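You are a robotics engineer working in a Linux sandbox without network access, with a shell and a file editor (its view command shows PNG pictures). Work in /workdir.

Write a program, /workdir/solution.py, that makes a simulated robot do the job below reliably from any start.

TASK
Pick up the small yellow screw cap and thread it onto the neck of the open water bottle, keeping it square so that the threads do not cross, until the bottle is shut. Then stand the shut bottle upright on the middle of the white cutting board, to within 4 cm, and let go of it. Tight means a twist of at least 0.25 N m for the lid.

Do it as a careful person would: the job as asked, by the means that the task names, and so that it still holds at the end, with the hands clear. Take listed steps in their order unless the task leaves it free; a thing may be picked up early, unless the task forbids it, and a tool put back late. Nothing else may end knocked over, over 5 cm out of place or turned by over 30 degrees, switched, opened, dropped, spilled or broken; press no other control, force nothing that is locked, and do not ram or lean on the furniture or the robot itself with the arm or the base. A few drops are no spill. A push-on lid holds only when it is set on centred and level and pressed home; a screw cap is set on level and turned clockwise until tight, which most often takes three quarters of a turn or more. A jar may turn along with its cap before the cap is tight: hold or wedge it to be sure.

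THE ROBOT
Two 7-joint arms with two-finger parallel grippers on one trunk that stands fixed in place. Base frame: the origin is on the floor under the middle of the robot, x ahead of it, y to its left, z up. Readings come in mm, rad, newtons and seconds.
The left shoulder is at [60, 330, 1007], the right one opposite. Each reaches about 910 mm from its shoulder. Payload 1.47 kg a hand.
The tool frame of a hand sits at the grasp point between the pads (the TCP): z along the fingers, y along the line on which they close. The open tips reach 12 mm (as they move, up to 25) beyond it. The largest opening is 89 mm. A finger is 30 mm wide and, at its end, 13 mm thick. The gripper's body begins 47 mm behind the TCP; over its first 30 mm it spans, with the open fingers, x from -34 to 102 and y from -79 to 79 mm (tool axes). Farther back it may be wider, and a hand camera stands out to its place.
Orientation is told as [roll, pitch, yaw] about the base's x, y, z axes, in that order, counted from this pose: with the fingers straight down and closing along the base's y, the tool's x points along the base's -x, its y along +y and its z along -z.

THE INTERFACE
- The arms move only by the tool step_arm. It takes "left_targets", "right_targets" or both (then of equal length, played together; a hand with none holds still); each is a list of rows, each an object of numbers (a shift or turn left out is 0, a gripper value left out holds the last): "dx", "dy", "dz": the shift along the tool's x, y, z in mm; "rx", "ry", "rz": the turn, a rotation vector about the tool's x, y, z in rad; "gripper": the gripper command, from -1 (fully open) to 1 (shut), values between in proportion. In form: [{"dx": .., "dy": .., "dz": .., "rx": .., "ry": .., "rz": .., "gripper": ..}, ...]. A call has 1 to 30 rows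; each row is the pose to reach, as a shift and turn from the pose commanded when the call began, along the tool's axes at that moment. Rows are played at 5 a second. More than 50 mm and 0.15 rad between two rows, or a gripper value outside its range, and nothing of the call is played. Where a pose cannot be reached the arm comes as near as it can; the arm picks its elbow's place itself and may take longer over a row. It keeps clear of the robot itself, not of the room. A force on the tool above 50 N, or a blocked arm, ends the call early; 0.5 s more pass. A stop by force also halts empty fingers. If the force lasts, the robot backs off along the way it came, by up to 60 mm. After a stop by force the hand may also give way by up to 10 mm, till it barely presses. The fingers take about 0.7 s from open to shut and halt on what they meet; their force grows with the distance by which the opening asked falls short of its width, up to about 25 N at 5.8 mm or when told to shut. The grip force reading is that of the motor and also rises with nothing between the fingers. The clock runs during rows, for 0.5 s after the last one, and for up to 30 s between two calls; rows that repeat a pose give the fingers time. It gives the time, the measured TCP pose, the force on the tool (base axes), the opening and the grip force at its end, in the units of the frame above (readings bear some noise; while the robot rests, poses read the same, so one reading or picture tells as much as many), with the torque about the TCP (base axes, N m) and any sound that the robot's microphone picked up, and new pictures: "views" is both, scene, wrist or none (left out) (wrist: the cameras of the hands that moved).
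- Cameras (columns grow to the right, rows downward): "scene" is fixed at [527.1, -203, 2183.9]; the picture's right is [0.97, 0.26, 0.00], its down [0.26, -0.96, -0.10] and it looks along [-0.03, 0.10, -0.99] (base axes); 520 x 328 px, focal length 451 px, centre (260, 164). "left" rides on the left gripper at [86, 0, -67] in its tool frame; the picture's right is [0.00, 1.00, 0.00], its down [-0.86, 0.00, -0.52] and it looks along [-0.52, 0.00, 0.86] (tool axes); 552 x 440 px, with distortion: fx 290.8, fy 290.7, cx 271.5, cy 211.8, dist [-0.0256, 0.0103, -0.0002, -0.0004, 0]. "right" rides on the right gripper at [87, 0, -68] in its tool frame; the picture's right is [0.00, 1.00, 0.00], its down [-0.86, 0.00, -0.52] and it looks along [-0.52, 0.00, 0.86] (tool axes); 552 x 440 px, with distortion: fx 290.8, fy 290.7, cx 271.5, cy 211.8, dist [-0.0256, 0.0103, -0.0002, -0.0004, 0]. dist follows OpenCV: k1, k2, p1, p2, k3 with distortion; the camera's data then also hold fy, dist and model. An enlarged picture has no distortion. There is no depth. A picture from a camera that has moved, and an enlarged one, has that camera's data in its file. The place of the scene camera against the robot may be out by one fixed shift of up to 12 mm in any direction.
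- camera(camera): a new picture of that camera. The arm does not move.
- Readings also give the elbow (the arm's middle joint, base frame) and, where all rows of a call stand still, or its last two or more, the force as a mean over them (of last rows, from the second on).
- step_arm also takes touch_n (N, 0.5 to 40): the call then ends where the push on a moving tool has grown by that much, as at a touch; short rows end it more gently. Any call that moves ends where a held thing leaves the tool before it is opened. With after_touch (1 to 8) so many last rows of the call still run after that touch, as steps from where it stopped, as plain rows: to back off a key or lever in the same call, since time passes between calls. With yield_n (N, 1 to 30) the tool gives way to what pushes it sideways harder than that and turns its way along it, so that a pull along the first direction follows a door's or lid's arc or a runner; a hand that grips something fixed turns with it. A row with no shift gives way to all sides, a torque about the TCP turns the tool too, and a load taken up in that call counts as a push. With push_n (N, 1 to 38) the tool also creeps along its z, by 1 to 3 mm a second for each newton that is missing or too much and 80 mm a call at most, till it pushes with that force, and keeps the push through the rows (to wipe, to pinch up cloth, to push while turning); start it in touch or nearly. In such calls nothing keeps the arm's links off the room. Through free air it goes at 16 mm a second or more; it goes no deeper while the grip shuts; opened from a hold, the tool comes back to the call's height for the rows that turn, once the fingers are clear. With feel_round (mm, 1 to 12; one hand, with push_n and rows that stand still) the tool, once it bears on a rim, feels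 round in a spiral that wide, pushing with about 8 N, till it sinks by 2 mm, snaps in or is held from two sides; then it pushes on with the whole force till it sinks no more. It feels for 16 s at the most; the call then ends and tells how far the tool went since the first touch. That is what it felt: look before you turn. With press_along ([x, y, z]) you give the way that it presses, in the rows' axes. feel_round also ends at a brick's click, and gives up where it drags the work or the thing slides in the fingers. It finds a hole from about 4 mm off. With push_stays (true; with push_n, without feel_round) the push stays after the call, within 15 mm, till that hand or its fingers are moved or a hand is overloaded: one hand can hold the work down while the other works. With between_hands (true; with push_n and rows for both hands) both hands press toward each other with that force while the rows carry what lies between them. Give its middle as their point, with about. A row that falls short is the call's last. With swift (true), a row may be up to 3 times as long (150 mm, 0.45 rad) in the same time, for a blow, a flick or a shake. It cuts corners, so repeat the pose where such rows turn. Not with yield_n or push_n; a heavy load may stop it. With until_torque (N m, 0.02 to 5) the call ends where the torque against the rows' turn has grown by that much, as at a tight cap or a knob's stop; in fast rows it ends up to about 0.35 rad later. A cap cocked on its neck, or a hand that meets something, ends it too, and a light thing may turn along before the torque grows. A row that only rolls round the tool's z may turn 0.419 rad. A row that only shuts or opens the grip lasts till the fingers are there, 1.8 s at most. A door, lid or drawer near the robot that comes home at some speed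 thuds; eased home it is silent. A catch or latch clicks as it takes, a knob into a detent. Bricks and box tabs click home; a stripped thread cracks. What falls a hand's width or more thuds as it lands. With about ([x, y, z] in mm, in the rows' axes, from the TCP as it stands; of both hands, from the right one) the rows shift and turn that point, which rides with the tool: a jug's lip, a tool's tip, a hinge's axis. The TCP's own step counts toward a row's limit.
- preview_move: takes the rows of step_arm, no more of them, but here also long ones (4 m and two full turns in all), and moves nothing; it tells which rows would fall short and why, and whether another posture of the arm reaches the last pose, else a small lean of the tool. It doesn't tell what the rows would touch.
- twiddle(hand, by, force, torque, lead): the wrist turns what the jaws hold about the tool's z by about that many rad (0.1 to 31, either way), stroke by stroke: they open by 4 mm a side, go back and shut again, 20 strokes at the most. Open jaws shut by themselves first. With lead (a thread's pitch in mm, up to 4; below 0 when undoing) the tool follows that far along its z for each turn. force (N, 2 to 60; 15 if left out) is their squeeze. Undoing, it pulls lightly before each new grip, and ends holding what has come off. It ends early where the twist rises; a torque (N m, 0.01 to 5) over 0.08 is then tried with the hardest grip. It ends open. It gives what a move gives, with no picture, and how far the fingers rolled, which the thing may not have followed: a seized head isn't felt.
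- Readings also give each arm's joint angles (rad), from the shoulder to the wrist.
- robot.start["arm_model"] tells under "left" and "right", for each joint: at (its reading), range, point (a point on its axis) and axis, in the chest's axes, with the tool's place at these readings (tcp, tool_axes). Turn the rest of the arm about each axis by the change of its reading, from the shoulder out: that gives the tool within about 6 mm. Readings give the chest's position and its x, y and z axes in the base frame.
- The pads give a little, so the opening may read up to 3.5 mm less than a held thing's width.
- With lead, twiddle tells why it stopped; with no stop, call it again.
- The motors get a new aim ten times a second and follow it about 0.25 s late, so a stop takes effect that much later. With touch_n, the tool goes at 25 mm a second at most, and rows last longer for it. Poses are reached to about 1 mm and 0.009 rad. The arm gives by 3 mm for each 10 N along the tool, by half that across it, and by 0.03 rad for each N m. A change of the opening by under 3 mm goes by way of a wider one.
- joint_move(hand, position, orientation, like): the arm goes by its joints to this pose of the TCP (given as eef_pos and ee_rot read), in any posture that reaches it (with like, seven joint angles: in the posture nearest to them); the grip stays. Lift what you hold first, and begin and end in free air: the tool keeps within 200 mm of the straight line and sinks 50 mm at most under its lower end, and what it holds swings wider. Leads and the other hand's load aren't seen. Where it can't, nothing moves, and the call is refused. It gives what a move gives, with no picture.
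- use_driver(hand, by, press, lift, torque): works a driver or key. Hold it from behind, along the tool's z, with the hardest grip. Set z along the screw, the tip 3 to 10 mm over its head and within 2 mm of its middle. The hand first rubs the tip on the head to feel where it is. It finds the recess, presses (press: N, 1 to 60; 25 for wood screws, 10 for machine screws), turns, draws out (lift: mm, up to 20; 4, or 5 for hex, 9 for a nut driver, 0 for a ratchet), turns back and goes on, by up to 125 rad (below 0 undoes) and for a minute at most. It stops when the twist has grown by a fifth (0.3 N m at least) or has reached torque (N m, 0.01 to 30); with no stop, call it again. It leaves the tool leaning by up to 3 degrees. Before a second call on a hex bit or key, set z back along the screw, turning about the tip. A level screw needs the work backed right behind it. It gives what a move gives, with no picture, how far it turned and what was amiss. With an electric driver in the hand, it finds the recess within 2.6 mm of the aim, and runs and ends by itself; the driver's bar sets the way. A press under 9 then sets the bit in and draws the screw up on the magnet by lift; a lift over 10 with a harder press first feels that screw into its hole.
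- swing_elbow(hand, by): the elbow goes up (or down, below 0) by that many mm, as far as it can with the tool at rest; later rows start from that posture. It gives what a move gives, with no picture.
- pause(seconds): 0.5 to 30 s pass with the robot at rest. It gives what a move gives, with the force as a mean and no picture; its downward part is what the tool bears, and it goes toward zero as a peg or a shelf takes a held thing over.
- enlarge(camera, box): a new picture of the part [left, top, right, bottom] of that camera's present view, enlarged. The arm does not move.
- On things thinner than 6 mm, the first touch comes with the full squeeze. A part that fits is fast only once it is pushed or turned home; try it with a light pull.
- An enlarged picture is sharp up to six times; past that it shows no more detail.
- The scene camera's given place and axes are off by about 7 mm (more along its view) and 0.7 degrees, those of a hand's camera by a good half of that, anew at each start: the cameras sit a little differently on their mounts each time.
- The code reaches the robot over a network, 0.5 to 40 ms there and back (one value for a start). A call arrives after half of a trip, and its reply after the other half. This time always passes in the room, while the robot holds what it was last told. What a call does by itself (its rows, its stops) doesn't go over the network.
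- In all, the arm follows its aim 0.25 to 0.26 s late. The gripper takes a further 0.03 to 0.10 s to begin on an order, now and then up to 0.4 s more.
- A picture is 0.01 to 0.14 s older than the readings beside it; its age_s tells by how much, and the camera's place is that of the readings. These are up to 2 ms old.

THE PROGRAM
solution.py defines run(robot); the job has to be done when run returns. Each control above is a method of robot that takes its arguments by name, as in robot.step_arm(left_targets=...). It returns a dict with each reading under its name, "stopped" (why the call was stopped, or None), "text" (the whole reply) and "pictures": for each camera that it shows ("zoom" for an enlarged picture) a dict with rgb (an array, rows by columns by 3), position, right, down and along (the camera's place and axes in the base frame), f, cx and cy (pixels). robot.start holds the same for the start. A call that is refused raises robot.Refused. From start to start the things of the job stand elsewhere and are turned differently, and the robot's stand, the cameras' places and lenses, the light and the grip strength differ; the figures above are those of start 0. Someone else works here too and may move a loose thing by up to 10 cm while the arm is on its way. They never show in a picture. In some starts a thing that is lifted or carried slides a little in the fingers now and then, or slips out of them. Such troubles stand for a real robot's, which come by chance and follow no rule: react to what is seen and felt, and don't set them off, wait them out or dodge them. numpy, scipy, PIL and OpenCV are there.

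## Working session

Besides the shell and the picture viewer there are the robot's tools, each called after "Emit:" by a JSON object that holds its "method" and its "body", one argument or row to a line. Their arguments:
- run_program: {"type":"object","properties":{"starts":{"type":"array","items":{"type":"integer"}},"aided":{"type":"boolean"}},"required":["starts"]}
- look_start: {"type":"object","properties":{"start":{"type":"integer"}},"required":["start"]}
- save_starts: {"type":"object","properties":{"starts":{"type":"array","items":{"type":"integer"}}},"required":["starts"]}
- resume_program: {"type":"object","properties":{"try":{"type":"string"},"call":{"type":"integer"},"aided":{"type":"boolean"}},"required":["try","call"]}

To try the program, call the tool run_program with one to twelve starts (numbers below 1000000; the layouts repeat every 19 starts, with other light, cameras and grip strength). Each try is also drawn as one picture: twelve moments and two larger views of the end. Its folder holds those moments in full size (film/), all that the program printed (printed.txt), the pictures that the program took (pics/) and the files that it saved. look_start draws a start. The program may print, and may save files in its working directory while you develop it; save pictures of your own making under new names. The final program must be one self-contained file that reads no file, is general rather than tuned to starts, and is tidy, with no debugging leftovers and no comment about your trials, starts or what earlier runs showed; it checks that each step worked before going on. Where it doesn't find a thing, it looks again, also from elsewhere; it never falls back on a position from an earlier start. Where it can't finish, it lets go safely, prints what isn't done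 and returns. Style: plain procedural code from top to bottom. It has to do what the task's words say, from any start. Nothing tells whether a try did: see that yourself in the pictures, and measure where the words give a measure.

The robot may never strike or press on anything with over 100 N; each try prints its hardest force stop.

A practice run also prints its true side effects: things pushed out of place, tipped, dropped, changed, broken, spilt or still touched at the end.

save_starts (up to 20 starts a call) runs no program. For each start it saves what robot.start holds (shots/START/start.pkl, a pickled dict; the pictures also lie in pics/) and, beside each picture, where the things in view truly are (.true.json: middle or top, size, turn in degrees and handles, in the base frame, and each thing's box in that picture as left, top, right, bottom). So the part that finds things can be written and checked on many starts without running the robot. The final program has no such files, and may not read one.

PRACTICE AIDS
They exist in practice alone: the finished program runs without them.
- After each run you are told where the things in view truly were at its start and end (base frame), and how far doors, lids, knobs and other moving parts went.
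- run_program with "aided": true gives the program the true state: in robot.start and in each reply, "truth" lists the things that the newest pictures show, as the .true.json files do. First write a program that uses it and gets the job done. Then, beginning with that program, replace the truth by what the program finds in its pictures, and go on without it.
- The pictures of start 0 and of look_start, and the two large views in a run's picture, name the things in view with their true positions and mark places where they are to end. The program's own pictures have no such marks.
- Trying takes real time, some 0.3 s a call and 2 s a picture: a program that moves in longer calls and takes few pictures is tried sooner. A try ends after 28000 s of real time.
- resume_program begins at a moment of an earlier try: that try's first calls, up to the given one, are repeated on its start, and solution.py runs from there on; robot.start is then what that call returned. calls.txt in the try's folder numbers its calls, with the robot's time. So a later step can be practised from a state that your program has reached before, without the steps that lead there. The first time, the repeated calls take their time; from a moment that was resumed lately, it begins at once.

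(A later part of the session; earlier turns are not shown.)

```bash
cd /workdir; cat dev/prog.py
```

```text
"""Screws the yellow cap onto the water bottle and stands the bottle on the middle of the cutting board.

The right hand holds the bottle from the side. The left hand does the close looking and fetches, seats
and tightens the cap. Lengths are in mm, angles in rad, places in the base frame.
"""
import contextlib
import itertools
import re
import warnings

import cv2
import numpy as np
from scipy import ndimage
from scipy.optimize import least_squares
from scipy.spatial.transform import Rotation as Rot

UP = np.array([0.0, 0.0, 1.0])
FINGERS_DOWN = np.diag([-1.0, 1.0, -1.0])
SHOULDER = {'left': np.array([60.0, 330.0, 1007.0]), 'right': np.array([60.0, -330.0, 1007.0])}
WRIST_BACK, WRIST_REACH = 330.0, 730.0
POSTURE_DOWN = [0.6, 0.0, 0.0, 1.8, 0.0, 1.6, -2.5]       # joint angles with the fingers down, at yaw 0
POSTURE_LEVEL = [0.3, 0.6, -0.4, 2.0, 1.8, 1.6, -2.7]     # and of the right arm with the fingers level
YAW_RANGE = (0.35, 5.1)                       # of the left hand with the fingers down

TABLE = 741.0
BOARD_SIZE = np.array([380.0, 260.0])
BOARD_THICKNESS = 10.0
BOTTLE_HEIGHT = 213.0
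BOTTLE_GRIP = 95.0                            # height of the grip over the bottle's foot
TRAVEL = TABLE + BOTTLE_HEIGHT + 51.0         # the left hand passes over the bottle at this height
CAP_RADIUS, CAP_HALF = 15.8, 6.4
CAP_DEPTH = 20.0                              # from the TCP to the middle of the held cap
NECK_YAWS = (2.6, 3.3, 1.9)                   # of the left hand as it sets the cap on
LEAN = np.radians(-25)                        # pitch of a grip from which the hand can tip the cap

# Shapes as (radius, height): the bottle and its yellow neck ring from the mouth, the cap from its middle.
BOTTLE_PROFILE = [(20, -50), (31, -80), (32, -110), (32, -140), (32, -170), (32, -200)]
RING_BAND = (15.2, -14.0)
# Outlines as (shape, half the arc that is seen, number of points, 1 if yellow lies inside or else -1).
RING = [([(15.66, -16.0), (15.83, -13.1)], 1.8, 41, 1), ([(14.58, -12.2)], 1.3, 25, -1)]
CAP = [([(15.82, -6.42), (15.27, 4.3), (14.4, 6.05)], 3.09, 60, 1)]

now = {}      # the latest readings
aim = {}      # the commanded pose of each hand
known = {}    # what has been found so far


class Stuck(Exception):
    """The job cannot be finished."""


# ---------------------------------------------------------------- geometry

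def turned(axis, angle):
    return Rot.from_euler(axis, angle).as_matrix()


def heading(yaw):
    return np.array([np.cos(yaw), np.sin(yaw), 0.0])


def at_height(place, z):
    return np.array([place[0], place[1], z], float)


def apart(a, b):
    """Level distance between places."""
    return np.linalg.norm(np.asarray(a)[..., :2] - np.asarray(b)[..., :2], axis=-1)


def grid(low, high, step, z):
    x, y = np.meshgrid(np.arange(low[0], high[0], step), np.arange(low[1], high[1], step), indexing='ij')
    return np.dstack([x, y, np.full(x.shape, z)])


def revolve(profile, count):
    return np.array([r * heading(2 * np.pi * i / count) + z * UP for r, z in profile for i in range(count)])


def from_above(yaw, pitch=0.0):
    """Tool axes with the fingers down and the camera looking along yaw."""
    return turned('z', yaw) @ FINGERS_DOWN @ turned('y', pitch)


def lying(yaw):
    """Axes with x up and z level along yaw."""
    return np.column_stack([UP, np.cross(heading(yaw), UP), heading(yaw)])


def from_side(place, swing=0.0):
    """Tool axes in which the right hand reaches a place from the side, with its camera on top."""
    return lying(np.radians(np.interp(place[0], [550, 740, 850], [90, 65, 45])) + swing)


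def in_reach(hand, place, turn):
    return np.linalg.norm(place - WRIST_BACK * turn[:, 2] - SHOULDER[hand]) <= WRIST_REACH


def hand_boxes(width):
    """Corners of boxes round fingers, knuckles and body, in the tool frame."""
    half, tip = width / 2, 25 - (width / 89) ** 2 * 12
    return np.array([
        [(-16, half, -10), (16, half + 13, tip)], [(-16, -half - 13, -10), (16, -half, tip)],
        [(-16, half - 5, -47), (16, half + 33, -10)], [(-16, -half - 33, -47), (16, 5 - half, -10)],
        [(-35, -52, -160), (35, 52, -47)], [(-12, -82, -85), (12, 82, -45)], [(-56, -25, -118), (-30, 25, -80)],
        [(35, -20, -120), (103, 20, -47)], [(-45, -45, -360), (45, 45, -160)]], float)


def holding_boxes():
    """The boxes of the right hand and of the bottle in it."""
    bottle = [(-BOTTLE_GRIP, -30, -30), (BOTTLE_HEIGHT - BOTTLE_GRIP, 30, 30)]
    return np.concatenate([hand_boxes(64), [bottle]])


def holding_points(place, turn):
    boxes = [itertools.product(*(np.linspace(a, b, int((b - a) / 16) + 2) for a, b in zip(*box)))
             for box in holding_boxes()]
    return place + np.array(list(itertools.chain(*boxes))) @ turn.T


def clearance(boxes, place, turn, points):
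    """Least distance between points and boxes that ride with a tool."""
    local = ((points - place) @ turn)[:, None]
    outside = np.maximum(np.maximum(boxes[:, 0] - local, local - boxes[:, 1]), 0)
    return np.sqrt(np.min((outside ** 2).sum(-1), initial=1e4))


# ---------------------------------------------------------------- moving

def pose(hand):
    axes = Rot.from_euler('xyz', now[hand + '_ee_rot']).as_matrix() @ FINGERS_DOWN
    return np.array(now[hand + '_eef_pos'], float), axes


def play(robot, hand, poses, width=None, **options):
    """Plays poses as one call and tells whether the hand arrived at the last."""
    start, axes = aim[hand]
    rows = []
    for place, turn in poses:
        numbers = np.r_[axes.T @ (place - start), Rot.from_matrix(axes.T @ turn).as_rotvec()]
        rows.append(dict(zip(('dx', 'dy', 'dz', 'rx', 'ry', 'rz'), map(float, numbers))))
        if width is not None:
            rows[-1]['gripper'] = float(np.clip(1 - 2 * width / 89, -1, 1))
    now.update(robot.step_arm(**{hand + '_targets': rows}, **options))
    (place, turn), (reached, axes) = poses[-1], pose(hand)
    slant = Rot.from_matrix(turn.T @ axes).as_rotvec()
    arrived = not now['stopped'] and np.linalg.norm(reached - place) < 4 and np.linalg.norm(slant) < 0.04
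    trust = 0.3 if arrived else 1.0
    aim[hand] = place + trust * (reached - place), turn @ Rot.from_rotvec(trust * slant).as_matrix()
    return arrived


def move(robot, hand, place, turn=None, step=30.0, **options):
    """Goes in a straight line and tells whether the hand arrived."""
    start, axes = aim[hand]
    swing = Rot.from_matrix(axes.T @ (axes if turn is None else turn)).as_rotvec()
    count = int(max(np.linalg.norm(place - start) / step, np.linalg.norm(swing) / 0.12)) + 1
    shares = np.r_[np.arange(1, count + 1) / count, 1.0]
    poses = [(start + s * (place - start), axes @ Rot.from_rotvec(s * swing).as_matrix()) for s in shares]
    parts = np.array_split(np.arange(len(poses)), len(poses) // 25 + 1)
    return all(play(robot, hand, [poses[i] for i in part], **options) for part in parts)


def set_fingers(robot, hand, width):
    play(robot, hand, [aim[hand]] * 4, width=width)


def holds_cap():
    return 26 < now['left_gripper_width'] < 36 and now['left_grip_force'] > 3


def holds_bottle():
    return 52 < now['right_gripper_width'] < 68 and now['right_grip_force'] > 3


def left_yaw():
    """The left hand's yaw, unwrapped by the reading of its last joint."""
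    across = aim['left'][1][:, 1]
    rough = now['left_joint angles'][6] + 2.7
    return rough + (np.arctan2(-across[0], across[1]) - rough + np.pi) % (2 * np.pi) - np.pi


def repose(robot, hand, place, turn, joints):
    """Goes by the joints, high in free air, to a pose in the posture nearest to the given one."""
    with warnings.catch_warnings(action='ignore'):
        orientation = Rot.from_matrix(turn @ FINGERS_DOWN).as_euler('xyz')
    now.update(robot.joint_move(hand=hand, position=place.tolist(), orientation=orientation.tolist(), like=joints))
    aim[hand] = pose(hand)


def within_reach(place):
    while not in_reach('left', place, FINGERS_DOWN):
        place = place + 0.01 * (at_height(SHOULDER['left'], place[2]) - place)
    return place


def hover(robot, place, yaw, **options):
    """Takes the left hand, fingers down and over the bottle's height, as near a place as it reaches."""
    if aim['left'][0][2] < TRAVEL - 3:
        move(robot, 'left', at_height(aim['left'][0], TRAVEL))
    if not -0.6 < now['left_joint angles'][0] < 1.9:          # the arm has wound itself up at the shoulder
        high = within_reach(at_height(aim['left'][0], 1120))
        move(robot, 'left', high)
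        with contextlib.suppress(robot.Refused):
            repose(robot, 'left', high, from_above(np.pi), [*POSTURE_DOWN[:6], POSTURE_DOWN[6] + np.pi])
    start, first, place = aim['left'][0], left_yaw(), within_reach(place)
    legs = int(abs(yaw - first) / 2.5) + 1
    return all(move(robot, 'left', start + s * (place - start), from_above(first + s * (yaw - first)), **options)
               for s in np.arange(1, legs + 1) / legs)


def lower(robot, hand, depth, force):
    """Goes down slowly and tells whether the hand or its load met something."""
    move(robot, hand, aim[hand][0] - depth * UP, step=1.5, touch_n=force)
    return bool(now['stopped'])


# ---------------------------------------------------------------- pictures

def view_of(picture, mount):
    """A picture's camera and colour measures. The tint tells the cap's yellow from wood and grey."""
    rgb = picture['rgb'].astype(np.float32)
    red, green, blue = np.moveaxis(rgb, -1, 0)
    return dict(bright=green, yellow=(red + green) / 2 - blue, chroma=(red + green - 2 * blue) / (rgb.sum(-1) + 30),
                tint=500 * (green - 0.55 * red - 0.44 * blue) / (red + 40),
                mount=mount, eye=np.array(picture['position'], float),
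                axes=np.column_stack([picture['right'], picture['down'], picture['along']]),
                f=np.array([picture['f'], picture.get('fy', picture['f'])]),
                middle=np.array([picture['cx'], picture['cy']]), dist=picture.get('dist', (0, 0)))


def project(view, points):
    """Pixels of points. The mount is the camera's small shift and turn from its given pose."""
    local = (points - view['eye']) @ view['axes'] - view['mount'][:3]
    local = local + np.cross(local, view['mount'][3:])
    flat = local[..., :2] / np.maximum(local[..., 2:], 1.0)
    r2 = np.minimum((flat ** 2).sum(-1, keepdims=True), 2.0)
    return view['middle'] + view['f'] * flat * (1 + view['dist'][0] * r2 + view['dist'][1] * r2 ** 2)


def along_ray(view, points, z):
    """Where the lines of sight through points come to a height."""
    ray = points - view['eye']
    return view['eye'] + ray * (z - view['eye'][2]) / ray[..., 2:]


def sample(image, pixels):
    return ndimage.map_coordinates(image, [pixels[..., 1], pixels[..., 0]], order=1, cval=np.nan)


def shown(view, name, points):
    """A measure of the picture where points appear in it; NaN where they are out of sight."""
    return sample(view[name], project(view, points))


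def mean_of(values):
    """The mean over the first axis of what is not NaN; 0 where all is."""
    return np.nansum(values, 0) / np.maximum(np.isfinite(values).sum(0), 1)


def look(robot, hand):
    """A whole picture, sorted into mat, wood, white and other things, with the fingers blanked out."""
    view = view_of(robot.camera(camera=hand)['pictures'][hand], known['mount'] * (hand == 'left'))
    place, axes = pose(hand)
    known[hand + ' lens'] = dict(view, eye=axes.T @ (view['eye'] - place), axes=axes.T @ view['axes'])
    blank = np.zeros_like(view['bright'])
    blank[-40:] = np.nan
    for low, high in hand_boxes(now[hand + '_gripper_width'])[:4]:
        corners = place + np.array(list(itertools.product(*zip(low - 3, high + 3)))) @ axes.T
        cv2.fillConvexPoly(blank, cv2.convexHull(project(view, corners).astype(np.int32)), np.nan)
    bright, chroma, tint = (cv2.GaussianBlur(view[name], (0, 0), 1.0) for name in ('bright', 'chroma', 'tint'))
    dark = 1.45 * np.median(np.r_[bright[(bright < 70) & (chroma < 0.35)], 40])
    view['mat'] = blank + ((bright < dark) & (chroma < 0.35))
    view['wood'] = blank + ((chroma >= 0.35) & (chroma < 0.62) & (tint < 33))
    view['white'] = blank + ((bright > 110) & (chroma < 0.3))
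    view['other'] = 1 - view['mat'] - view['wood'] - view['white']
    view['tint'] = blank + np.minimum(tint, 70) * (chroma > 0.3)
    return view


def zoom(robot, point, radius):
    """An enlarged picture of what lies round a point, by the left camera; None if that is out of view."""
    lens, (place, axes) = dict(known['left lens'], mount=known['mount']), pose('left')
    local = axes.T @ (point - place)
    middle = project(lens, local)
    half = max(radius * lens['f'][0] / np.linalg.norm(local - lens['eye']), 40)
    size = np.array(lens['bright'].shape[::-1])
    if np.any(middle < 15) or np.any(middle > size - 15):
        return None
    box = np.r_[np.maximum(middle - half, 0), np.minimum(middle + half, size)].astype(int).tolist()
    return view_of(robot.enlarge(camera='left', box=box)['pictures']['zoom'], known['mount'])


# ---------------------------------------------------------------- outlines

def find_edges(view, model, place, turn, reach):
    """Pairs points of a model's outline with the nearest sharp end of yellow: rows of point, normal, edge."""
    found = []
    image = cv2.GaussianBlur(view['yellow'], (0, 0), 1.0)
    scale = view['f'][0] / np.linalg.norm(place - view['eye'])
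    steps = np.linspace(-reach, reach, 41) * scale
    top, foot = project(view, np.array([place, place - 10 * UP + 0.01 * (view['eye'] - place) * [1, 1, 0]]))
    for profile, half_arc, count, sign in model:
        points = revolve(profile, 180)
        pixels = project(view, place + points @ turn.T)
        angles = np.arctan2(*(foot - top)[::-1]) + np.linspace(-half_arc, half_arc, count)
        normals = np.column_stack([np.cos(angles), np.sin(angles)])
        picks = (pixels @ normals.T).argmax(0)
        lines = pixels[picks, None] + steps[:, None] * normals[:, None]
        fall = np.nan_to_num(sign * (sample(image, lines - normals[:, None]) - sample(image, lines + normals[:, None])))
        peak = np.abs(np.arange(len(steps)) - fall.argmax(1)[:, None]) < 5
        weights = np.clip(fall - 0.7 * fall.max(1, keepdims=True), 0, None) * peak + 1e-9
        edge = (pixels[picks] * normals).sum(1) + (weights * steps).sum(1) / weights.sum(1)
        edge[fall.max(1) < 3] += 100 * scale
        found.append(np.column_stack([points[picks], normals / scale, edge / scale]))
    return np.vstack(found)


def misfit(view, edges, place, turn):
    return (project(view, place + edges[:, :3] @ turn.T) * edges[:, 3:5]).sum(1) - edges[:, 5]


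def robust_fit(gaps, spread, scale, start=None):
    """The changes, expected within about spread, that close most of the gaps to within scale."""
    def cost(x):
        ratio = gaps(x * spread) / scale
        return np.r_[np.sign(ratio) * np.sqrt(np.log1p(ratio ** 2)), x]
< truncated lines 329-586 >
...see_mouth(robot, mouth)
            going = seen is not None and apart(seen, mouth) < 4
        going = going and move(robot, 'right', grip - nearer * along, touch_n=6)
    if going:
        set_fingers(robot, 'right', 0)
    if not holds_bottle():
        leave_bottle(robot)
    known['mouth'] = mouth
    return holds_bottle()


def leave_bottle(robot):
    """Opens the right hand, draws it back and raises it."""
    set_fingers(robot, 'right', 89)
    place, turn = aim['right']
    if place[2] < 1000:
        move(robot, 'right', place - 100 * turn[:, 2], step=15)
        move(robot, 'right', at_height(aim['right'][0], 1150))


def take_bottle(robot):
    """Finds the open bottle and grips it."""
    for attempt in range(4):
        survey(robot, attempt)
        for guess in known['bottle guesses']:
            mouth = calibrate(robot, guess)
            if mouth is not None:
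                if grasp_bottle(robot, mouth, watched=True):
                    return
                break
    raise Stuck('the bottle could not be found and gripped')


def carry_bottle(robot, goal, points):
    """Carries the bottle low, yet over the points, and sets it down at the goal. Tells whether it is still held."""
    start, first = aim['right']
    last = from_side(goal)
    swing = Rot.from_matrix(first.T @ last).as_rotvec()
    way = [(start + s * (at_height(goal, start[2]) - start), first @ Rot.from_rotvec(s * swing).as_matrix())
           for s in np.linspace(0.1, 1, 16)]
    rise = max(0.0, ground_height(goal) - ground_height(start))
    lift = next((lift for lift in (25 + rise, 60, 95) if all(
        clearance(holding_boxes(), place + lift * UP, turn, points) > 12 for place, turn in way)), 135)
    if move(robot, 'right', start + lift * UP, step=8):
        move(robot, 'right', at_height(goal, start[2] + lift), last, step=15)
    if holds_bottle():
        move(robot, 'right', aim['right'][0] - (lift - rise - 22) * UP, touch_n=3)
        lower(robot, 'right', 40, 2.5)
    known['mouth'] = at_height(aim['right'][0], ground_height(aim['right'][0]) + BOTTLE_HEIGHT)
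    return holds_bottle()


def free_spots(room):
    """The places on the mat with that much bare mat all round, where both hands can work."""
    spots = TABLE_GRID[::3, ::3][known['room'][::3, ::3] > room]
    return spots[(apart(spots, SHOULDER['left']) < 600) & (spots[:, 0] > 380)]


def make_room(robot, cap, fits):
    """Moves the bottle to the nearest free spot at which fits(points of hand and bottle) holds."""
    place, points = aim['right'][0], known['obstacles']
    spots = free_spots(42)
    spots = spots[(spots[:, 0] < 620) & (spots[:, 1] < 280)]
    for spot in spots[np.argsort(apart(spots, place))]:
        grip = at_height(spot, place[2])
        if clearance(holding_boxes(), grip, from_side(grip), points) > 15 and fits(holding_points(grip, from_side(grip))):
            hover(robot, at_height(known['mouth'], TRAVEL + 60), left_yaw())
            if not carry_bottle(robot, spot, np.vstack([points, cap + revolve([(16, 16)], 8)])):
                leave_bottle(robot)
                take_bottle(robot)
            set_fingers(robot, 'right', 72)       # lets it settle upright
            set_fingers(robot, 'right', 0)
            return True
    return False


# ---------------------------------------------------------------- the cap

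def best_grip(middle, end, others):
    """The best way to grip the cap clear of the other points: merit, yaw, pitch and the cap's place in the hand.
    A cap that is right way up is best taken level. Otherwise the hand leans, with the closed end toward
    the camera, so that it can tip the cap by a quarter turn."""
    if abs(end[2]) > 0.7:
        leans = [(0.0, (0, 0, CAP_DEPTH)), (LEAN, (3, 0, 25)), (-LEAN, (-3, 0, 25))]
        leans = leans if end[2] > 0 else [leans[1], leans[0], leans[2]]
        options = [(rank, yaw, *lean) for rank, lean in enumerate(leans) for yaw in np.arange(*YAW_RANGE, 0.2)]
    else:
        yaw = np.arctan2(-end[1], -end[0])
        leans = [(LEAN, (-11, 0, 21.3)), (0.0, (0, 0, 14)), (-LEAN, (11, 0, 21.3))]
        options = [(rank + 3 * flip, (yaw + np.pi * flip) % (2 * np.pi), *lean)
                   for rank, lean in enumerate(leans) for flip in (0, 1)]
    distance = apart(known['obstacles'], middle)
    loose = known['obstacles'][(distance > 40) & (distance < 260)]
    best = (-np.inf,)
    for rank, yaw, pitch, held in options:
        turn = from_above(yaw, pitch)
        place = middle - turn @ held
        if YAW_RANGE[0] - 0.3 < yaw < YAW_RANGE[1] + 0.2 and in_reach('left', at_height(place, TRAVEL), turn):
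            sure, likely = (min(clearance(hand_boxes(50), place + rise * UP, turn, points) for rise in (0, 50, 100))
                            for points in (others, loose))
            merit = min(sure, likely, 35) + (100 * (6 - rank) if likely > 8 else -rank)
            if sure > 12 and merit > best[0]:
                best = merit, yaw, pitch, held
    return best


def examine_cap(robot, guess):
    """Looks closely at a place. Gives the middle of the cap there and the direction of its closed end, or None."""
    toward = known['mouth'] - guess
    hover(robot, at_height(guess, TRAVEL), np.clip(np.arctan2(toward[1], toward[0]) % (2 * np.pi), *YAW_RANGE), width=89)
    view = zoom(robot, guess, 45)
    patch = cap_patch(view, guess)
    if patch is None:
        return None
    middle, narrow, yaw = patch
    turn, rise = (np.eye(3), CAP_HALF) if narrow > 28 else (lying(yaw), CAP_RADIUS)
    middle = along_ray(view, middle, ground_height(middle) + rise)
    if narrow <= 28:
        ends = [(middle - 130 * heading(angle), angle) for angle in (yaw % np.pi, yaw % np.pi + np.pi)]
        place, angle = max(ends, key=lambda end: min(apart(end[0], known['mouth']), 130) - apart(end[0], SHOULDER['left']) / 4)
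        hover(robot, at_height(place, TRAVEL), np.clip(angle, *YAW_RANGE))
        view = zoom(robot, middle, 45)
        if cap_patch(view, middle) is None:
            return None
    return middle, closed_end(view, middle, turn)


def pick_cap(robot, middle, yaw, pitch, held):
    """Grips the cap, after a last look just above it, and lifts it. Tells whether it is held."""
    turn = from_above(yaw, pitch)
    place = middle - turn @ held
    hover(robot, at_height(place, TRAVEL), yaw, width=50)
    if move(robot, 'left', at_height(place, TRAVEL), turn) and move(robot, 'left', place + 35 * UP, touch_n=6):
        patch = cap_patch(zoom(robot, middle, 45), middle)
        if patch is not None and apart(patch[0], middle) < 8:
            place = patch[0] - turn @ held
            move(robot, 'left', place + 35 * UP)
            move(robot, 'left', place, step=4, touch_n=4)
            if aim['left'][0][2] < place[2] + 3:
                set_fingers(robot, 'left', 0)
            if not holds_cap():
                set_fingers(robot, 'left', 50)
    move(robot, 'left', at_height(aim['left'][0], TRAVEL))
    return holds_cap()


def put_cap(robot, pitch, held):
    """Sets the held cap down on a free spot of the mat, with the hand at that pitch. Gives the spot."""
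    points = np.vstack([known['obstacles'], holding_points(*aim['right'])])
    spots, options = free_spots(45), []
    for spot, yaw in itertools.product(spots[np.argsort(apart(spots, (470, 250)))][::3], (1.9, 2.4, 1.4)):
        turn = from_above(yaw, pitch)
        place = spot + CAP_RADIUS * UP - turn @ held
        room = min(clearance(hand_boxes(50), spot + 20 * UP, from_above(yaw, LEAN), points),
                   *(clearance(hand_boxes(50), place + rise * UP, turn, points) for rise in (0, 80)))
        if in_reach('left', place, turn):
            options.append((room, spot, yaw, place, turn))
            if room > 45:
                break
    if not options:
        raise Stuck('there is no free spot on which to set the cap down')
    _, spot, yaw, place, turn = max(options, key=lambda option: option[0])
    if hover(robot, at_height(place, TRAVEL), yaw) and move(robot, 'left', place + 160 * UP, turn):
        if move(robot, 'left', place + 12 * UP, touch_n=6):
            lower(robot, 'left', 32, 2)
    if aim['left'][0][2] < place[2] + 10 or not holds_cap():
        set_fingers(robot, 'left', 46)
    move(robot, 'left', at_height(aim['left'][0], place[2] + 160), step=15)
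    move(robot, 'left', at_height(aim['left'][0], TRAVEL), from_above(yaw))
    return spot + 12 * UP


def fetch_cap(robot, guesses):
    """Takes the cap from one of the places, turning it right way up first if need be. Tells whether it is held."""
    for _ in range(6):
        cap = next(filter(None, (examine_cap(robot, guess) for guess in guesses)), None)
        if cap is None:
            return False
        middle, end = cap
        wanted = best_grip(middle, end, np.empty((0, 3)))[0] - 50
        if best_grip(middle, end, holding_points(*aim['right']))[0] < wanted:
            make_room(robot, middle, lambda others: best_grip(middle, end, others)[0] > wanted + 35)
        _, *grip = best_grip(middle, end, holding_points(*aim['right']))
        if not grip or not pick_cap(robot, middle, *grip):
            return False
        yaw, pitch, held = grip
        if end[2] > 0.7 and pitch == 0:
            return True
        tipping = pitch == LEAN and (end[2] < -0.7 or end @ heading(yaw) < -0.7)
        guesses = [put_cap(robot, pitch + tipping * np.pi / 2, held)]
    return False


def line_up(robot, gap):
    """Brings the held cap level over the mouth, its middle that far above it, by one picture of both.
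    Gives the TCP's height over the cap's middle, or None if they don't show."""
    view = zoom(robot, known['mouth'] + gap * UP, 38) if holds_cap() else None
    mouth = fit_neck(view, known['mouth'], 12)[0]
    held = None if mouth is None else fit_held_cap(view)
    if held is None:
        return None
    known['mouth'], (middle, turn), (place, axes) = mouth, held, pose('left')
    level = from_above(left_yaw()) @ aim['left'][1].T
    if turn[:, 2] @ -axes[:, 2] < 0.999:
        level = Rot.align_vectors([UP], [turn[:, 2]])[0].as_matrix()
    offset = level @ (place - middle)
    move(robot, 'left', mouth + gap * UP + offset, level @ aim['left'][1], step=5)
    return offset[2]


def seat_cap(robot, yaw):
    """Sets the held cap on the neck and lets go of it, if it went down over the neck."""
    hover(robot, at_height(known['mouth'], TRAVEL), yaw)
    for gap in (20, 11, 11):
        depth = line_up(robot, gap)
        if depth is None:
            return
    seated = known['mouth'][2] + depth + 3
    lower(robot, 'left', 18, 3)
    if holds_cap() and pose('left')[0][2] > seated:
        play(robot, 'left', [aim['left']] * 3, push_n=8, feel_round=3)
        aim['left'] = pose('left')
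    if pose('left')[0][2] < seated:
        set_fingers(robot, 'left', 46)


def cap_rise(robot):
    """How far the middle of the cap on the neck is over the mouth; None if no cap is there."""
    mouth = known['mouth']
    hover(robot, at_height(mouth, TRAVEL), NECK_YAWS[0], width=50)
    view = zoom(robot, mouth, 32)
    if view is None:
        return None
    fits = [fit_outline(view, CAP, mouth + rise * UP, np.eye(3), (0.5, 0.5, 5, 0, 0, 0)) for rise in (-3, 0, 3, 6)]
    share, rise = max((share * (middle[2] > mouth[2] - 6), middle[2] - mouth[2]) for middle, _, share, _ in fits)
    return rise if share > 0.4 else None


def twist(robot, **options):
    """Turns the cap stroke by stroke and gives the angle through which the fingers rolled."""
    now.update(robot.twiddle(hand='left', force=20, **options))
    aim['left'] = pose('left')
    return abs(float(re.search(r'fingers rolled: (\S+)', now['text']).group(1)))


def tighten_cap(robot, rise):
    """Turns the cap on the neck until it is tight. Takes it off again unless it ran home on its thread."""
    move(robot, 'left', known['mouth'] + CAP_DEPTH * UP, step=5, touch_n=6)
    rolled = twist(robot, by=12, torque=0.45, lead=3)
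    tight = 'twist' in (now['stopped'] or '')
    shut = cap_rise(robot)
    if tight and rolled > 2.5 and (shut is None or shut < rise - 1):
        return True
    move(robot, 'left', known['mouth'] + CAP_DEPTH * UP, step=5, touch_n=6)
    twist(robot, by=-rolled - 1, lead=-3)
    return False


def shut_bottle(robot):
    """Fetches the cap, sets it on and tightens it, going back a step wherever one has failed."""
    guesses = known['cap guesses']
    for attempt in range(8):
        if holds_cap() or fetch_cap(robot, guesses):
            seat_cap(robot, NECK_YAWS[attempt % len(NECK_YAWS)])
        if holds_cap():
            continue
        rise, guesses = cap_rise(robot), []
        if rise is None:
            survey(robot, attempt)
            guesses = known['cap guesses']
        elif rise > 3:
            move(robot, 'left', known['mouth'] + (rise + CAP_DEPTH) * UP, step=5, touch_n=6)
            set_fingers(robot, 'left', 0)
        elif tighten_cap(robot, rise):
            known['shut'] = True
            hover(robot, np.array([400.0, 190.0, 1180.0]), 0.3, width=89)
            return
    raise Stuck('the cap could not be screwed on')


def stand_on_board(robot):
    """Stands the bottle on the middle of the board, looks at the result and corrects it if need be."""
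    for attempt in range(4):
        if known['board'] is not None and holds_bottle():
            carry_bottle(robot, known['board'], known['obstacles'])
        leave_bottle(robot)
        if survey(robot, attempt) and known['bottle guesses']:
            still_there = min(apart(known['bottle guesses'], known['mouth'])) < 25
            mouth = known['mouth'] if still_there else known['bottle guesses'][0]
            if apart(mouth, known['board']) < 20:
                return
            grasp_bottle(robot, mouth, watched=False)
    raise Stuck('the bottle could not be stood on the middle of the board')


def let_go(robot):
    """Sets down what the hands hold and takes them clear."""
    with contextlib.suppress(Stuck, robot.Refused):
        if holds_cap():
            put_cap(robot, 0.0, (0, 0, CAP_DEPTH))
    set_fingers(robot, 'left', 89)
    hover(robot, at_height(aim['left'][0], 1120), left_yaw())
    if holds_bottle() and aim['right'][0][2] > ground_height(aim['right'][0]) + BOTTLE_GRIP + 3:
        lower(robot, 'right', 160, 2.5)
    leave_bottle(robot)


def run(robot):
    now.update(robot.start)
    aim.update(left=pose('left'), right=pose('right'))
    known.update(mount=np.zeros(6), board=None, shut=False)
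    try:
        take_bottle(robot)
        shut_bottle(robot)
        stand_on_board(robot)
    except (Stuck, robot.Refused) as trouble:
        let_go(robot)
        print('Not done:', 'standing the bottle on the board' if known['shut'] else
              'shutting the bottle and standing it on the board', f'({trouble}).')
    else:
        print('The bottle is shut and stands on the middle of the board.')
```

```bash
cd /workdir; ls runs | tail -20; cat runs/020_start6/dbg.txt | cut -c1-220 | tail -150
```

```text
018_start2
018_start4
019_start0
019_start10
019_start17
019_start18
019_start3
019_start4
020_start1
020_start10
020_start11
020_start12
020_start13
020_start17
020_start18
020_start5
020_start6
020_start7
020_start8
020_start9
 > survey (0) t0
     [true] water bottle [542. 179. 848.] tilt 0
     [true] board [ 539. -265.  751.] tilt None
   < repose None
   < repose None
     [true] lid [600. 100. 748.] tilt 0
     [true] part-peeled melon [734. 155. 794.] tilt 2
     [true] tool rest [741. -28. 761.] tilt 0
 < survey True
   board [ 532. -272.  751.] bottle ([548. 180. 954.]) cap ([608. 100. 753.], [548. 196. 753.], [ 660. -400.  753.], [684. 376. 753.]) obst 2301
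 > calibrate ([548. 180. 954.]) t14
     fit ring [540.54 182.08 962.77] tilt0.0 share 1.00
     fit ring [542.16 175.29 962.74] tilt0.0 share 1.00
     fit ring [544.47 180.88 963.08] tilt0.0 share 1.00
     fit ring [538.42 180.03 963.11] tilt0.0 share 1.00
 < calibrate [541.62 178.7  954.03]
   mount [ 2.83 -2.82  8.15] [ 0.4   0.2  -0.13]
 > grasp_bottle ([541.62 178.7  954.03]) t36
     fit ring [541.62 178.63 954.03] tilt0.0 share 0.98
     fit ring [541.63 178.67 954.03] tilt0.0 share 0.98
     fit ring [541.63 178.69 954.03] tilt0.0 share 1.00
     fit ring [541.62 178.61 954.03] tilt0.0 share 1.00
 < grasp_bottle True
 > fetch_cap (([608. 100. 753.], [548. 196. 753.], [ 660. -400.  753.], [684. 376. 753.])) t58
   > examine_cap ([608. 100. 753.]) t58
     < cap_patch ([601.07  97.99 753.  ], 30.55, -2.37)
   < examine_cap ([599.96  99.14 747.4 ], [0. 0. 1.])
   > make_room ([599.96  99.14 747.4 ], <function fetch_cap.<locals>.<lambda> at) t63
     > carry_bottle ([452. 220. 741.], arr(1764, 3)) t86
         [true] water bottle [542. 178. 873.] tilt 0
         [true] water bottle [453. 221. 872.] tilt 0
         [true] water bottle [453. 221. 869.] tilt 0
         [true] water bottle [453. 220. 849.] tilt 0
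         #38 step_arm right [452.8, 219.5, 837.4] w 60.0 F [-0.1, -0.7, -3.8] stopped in row 3 (right hand): the force on the tool changed by as much as was asked; the  []
       < lower True
     < carry_bottle True
   < make_room True
   > pick_cap ([599.96  99.14 747.4 ], 2.75, 0.00, (0, 0, 20.00)) t98
     < cap_patch ([600.8   99.16 747.4 ], 32.42, -2.51)
       [true] lid [598. 100. 988.] tilt 0
   < pick_cap True
 < fetch_cap True
 > seat_cap (2.60) t118
     [true] lid [450. 221. 987.] tilt 0
   > line_up (20) t120
       fit ring [451.65 219.74 954.  ] tilt0.0 share 0.91
       fit cap [449.27 221.   984.88] tilt1.8 share 0.72
       fit cap [449.77 220.62 985.53] tilt0.1 share 0.72
       [true] lid [452. 220. 976.] tilt 0
   < line_up 19.08
   > line_up (11) t121
       fit ring [451.48 219.7  954.  ] tilt0.0 share 0.91
       fit cap [450.85 219.87 973.74] tilt2.3 share 0.72
       fit cap [451.42 219.42 974.49] tilt0.1 share 0.72
       [true] lid [453. 219. 967.] tilt 0
   < line_up 18.71
   > line_up (11) t123
       fit ring [451.8  219.83 954.  ] tilt0.0 share 0.88
       fit cap [451.58 219.63 964.67] tilt2.4 share 0.70
       fit cap [452.33 219.01 965.64] tilt0.1 share 0.62
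   < line_up 18.77
     [true] lid [453. 220. 955.] tilt 0
     #56 step_arm left [453.9, 218.9, 972.4] w 31.1 F [0.8, -0.7, 0.5] stopped in row 11 (left hand): the force on the tool changed by as much as was asked; the  []
   < lower True
 < seat_cap None
   fit cap [452.13 219.62 953.61] tilt0.0 share 0.93
   fit cap [452.13 219.62 953.61] tilt0.0 share 0.93
   fit cap [452.13 219.62 953.61] tilt0.0 share 0.93
   fit cap [452.13 219.62 953.62] tilt0.0 share 0.93
 < cap_rise -0.38
 > tighten_cap (-0.38) t130
     [true] lid [452. 220. 952.] tilt 0
     #62 twiddle left [452.2, 220.4, 972.6] w 47.5 F [-0.1, 0.0, -0.5] the twist at the wrist rose to the torque asked for ['fingers rolled: 4.712']
     fit cap [451.92 219.93 950.6 ] tilt0.0 share 0.83
     fit cap [451.93 219.92 950.61] tilt0.0 share 0.83
     fit cap [451.93 219.92 950.62] tilt0.0 share 0.83
     fit cap [451.76 220.11 961.07] tilt0.0 share 0.12
   < cap_rise -3.38
 < tighten_cap True
 > carry_bottle ([ 532. -272.  751.], arr(1756, 3)) t167
     [true] water bottle [493. -31. 847.] tilt 31
     [true] lid [494. -84. 935.] tilt 31
     [true] water bottle [ 532. -258.  848.] tilt 40
     [true] board [ 550. -347.  751.] tilt None
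     [true] lid [ 533. -324.  927.] tilt 40
     #70 step_arm right [532.4, -269.8, 871.0] w 58.5 F [-0.2, 0.7, -3.7] stopped in row 2 (right hand): the force on the tool changed by as much as was asked; the  []
     [true] water bottle [ 532. -257.  845.] tilt 40
     [true] lid [ 533. -324.  924.] tilt 40
     #71 step_arm right [532.4, -269.5, 870.2] w 58.5 F [-0.1, 1.3, -2.7] stopped in row 3 (right hand): the force on the tool changed by as much as was asked; the  []
   < lower True
 < carry_bottle True
 > leave_bottle () t179
     [true] water bottle [ 531. -253.  838.] tilt 41
     [true] lid [ 532. -321.  916.] tilt 41
     [true] water bottle [ 530. -337.  841.] tilt 50
     [true] lid [ 535. -416.  908.] tilt 50
     [true] water bottle [ 533. -384. 1080.] tilt 10
     [true] lid [ 535. -402. 1182.] tilt 10
 < leave_bottle None
 > survey (0) t186
     [true] water bottle [ 517. -322.  857.] tilt 0
     [true] lid [ 517. -322.  961.] tilt 0
   < repose None
   < repose None
 < survey True
   board [ 548. -348.  751.] bottle ([ 488. -368.  964.], [ 324. -352.  954.], [ 504. -324.  964.], [732. 144. 954.]) cap ([ 648. -428.  763.], [768. 248. 753.]) obst 1559
 > grasp_bottle ([ 488. -368.  964.]) t200
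     [true] water bottle [ 507. -313.  857.] tilt 0
     [true] lid [ 507. -313.  961.] tilt 0
   > leave_bottle () t225
   < leave_bottle None
 < grasp_bottle False
 > leave_bottle () t232
 < leave_bottle None
 > survey (1) t233
   < repose None
   < repose None
 < survey True
   board [ 544. -356.  751.] bottle ([ 528. -396.  964.], [ 512. -328.  964.], [ 444. -392.  964.], [ 400. -396.  964.]) cap ([856. 136. 753.], [832.  84. 753.], [808. 120. 753.], [764. 192. 753.]) obst 1391
 > grasp_bottle ([ 528. -396.  964.]) t254
   > leave_bottle () t282
   < leave_bottle None
 < grasp_bottle False
 > leave_bottle () t289
 < leave_bottle None
 > survey (2) t291
   < repose None
   < repose None
   < repose None
 < survey True
   board [ 548. -348.  751.] bottle ([ 500. -296.  964.], [ 540. -388.  964.], [ 492. -340.  964.], [692. 132. 954.]) cap ([ 472. -356.  763.], [ 388. -384.  763.], [688. 216. 753.], [704. 128. 753.]) obst 1943
 > grasp_bottle ([ 528. -396.  964.]) t320
   > leave_bottle () t349
   < leave_bottle None
 < grasp_bottle False
 > leave_bottle () t356
 < leave_bottle None
 > survey (3) t358
   < repose None
   < repose None
 < survey True
   board [ 548. -348.  751.] bottle ([ 324. -356.  954.], [ 492. -320.  964.], [ 496. -372.  964.], [728. 144. 954.]) cap ([768. 248. 753.], [ 628. -424.  763.]) obst 1557
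 > grasp_bottle ([ 324. -356.  954.]) t378
   > leave_bottle () t407
   < leave_bottle None
 < grasp_bottle False
 > leave_bottle () t417
 < leave_bottle None
 Not done: standing the bottle on the board (the bottle could not be stood on the middle of the board).
 end t 418.1
```

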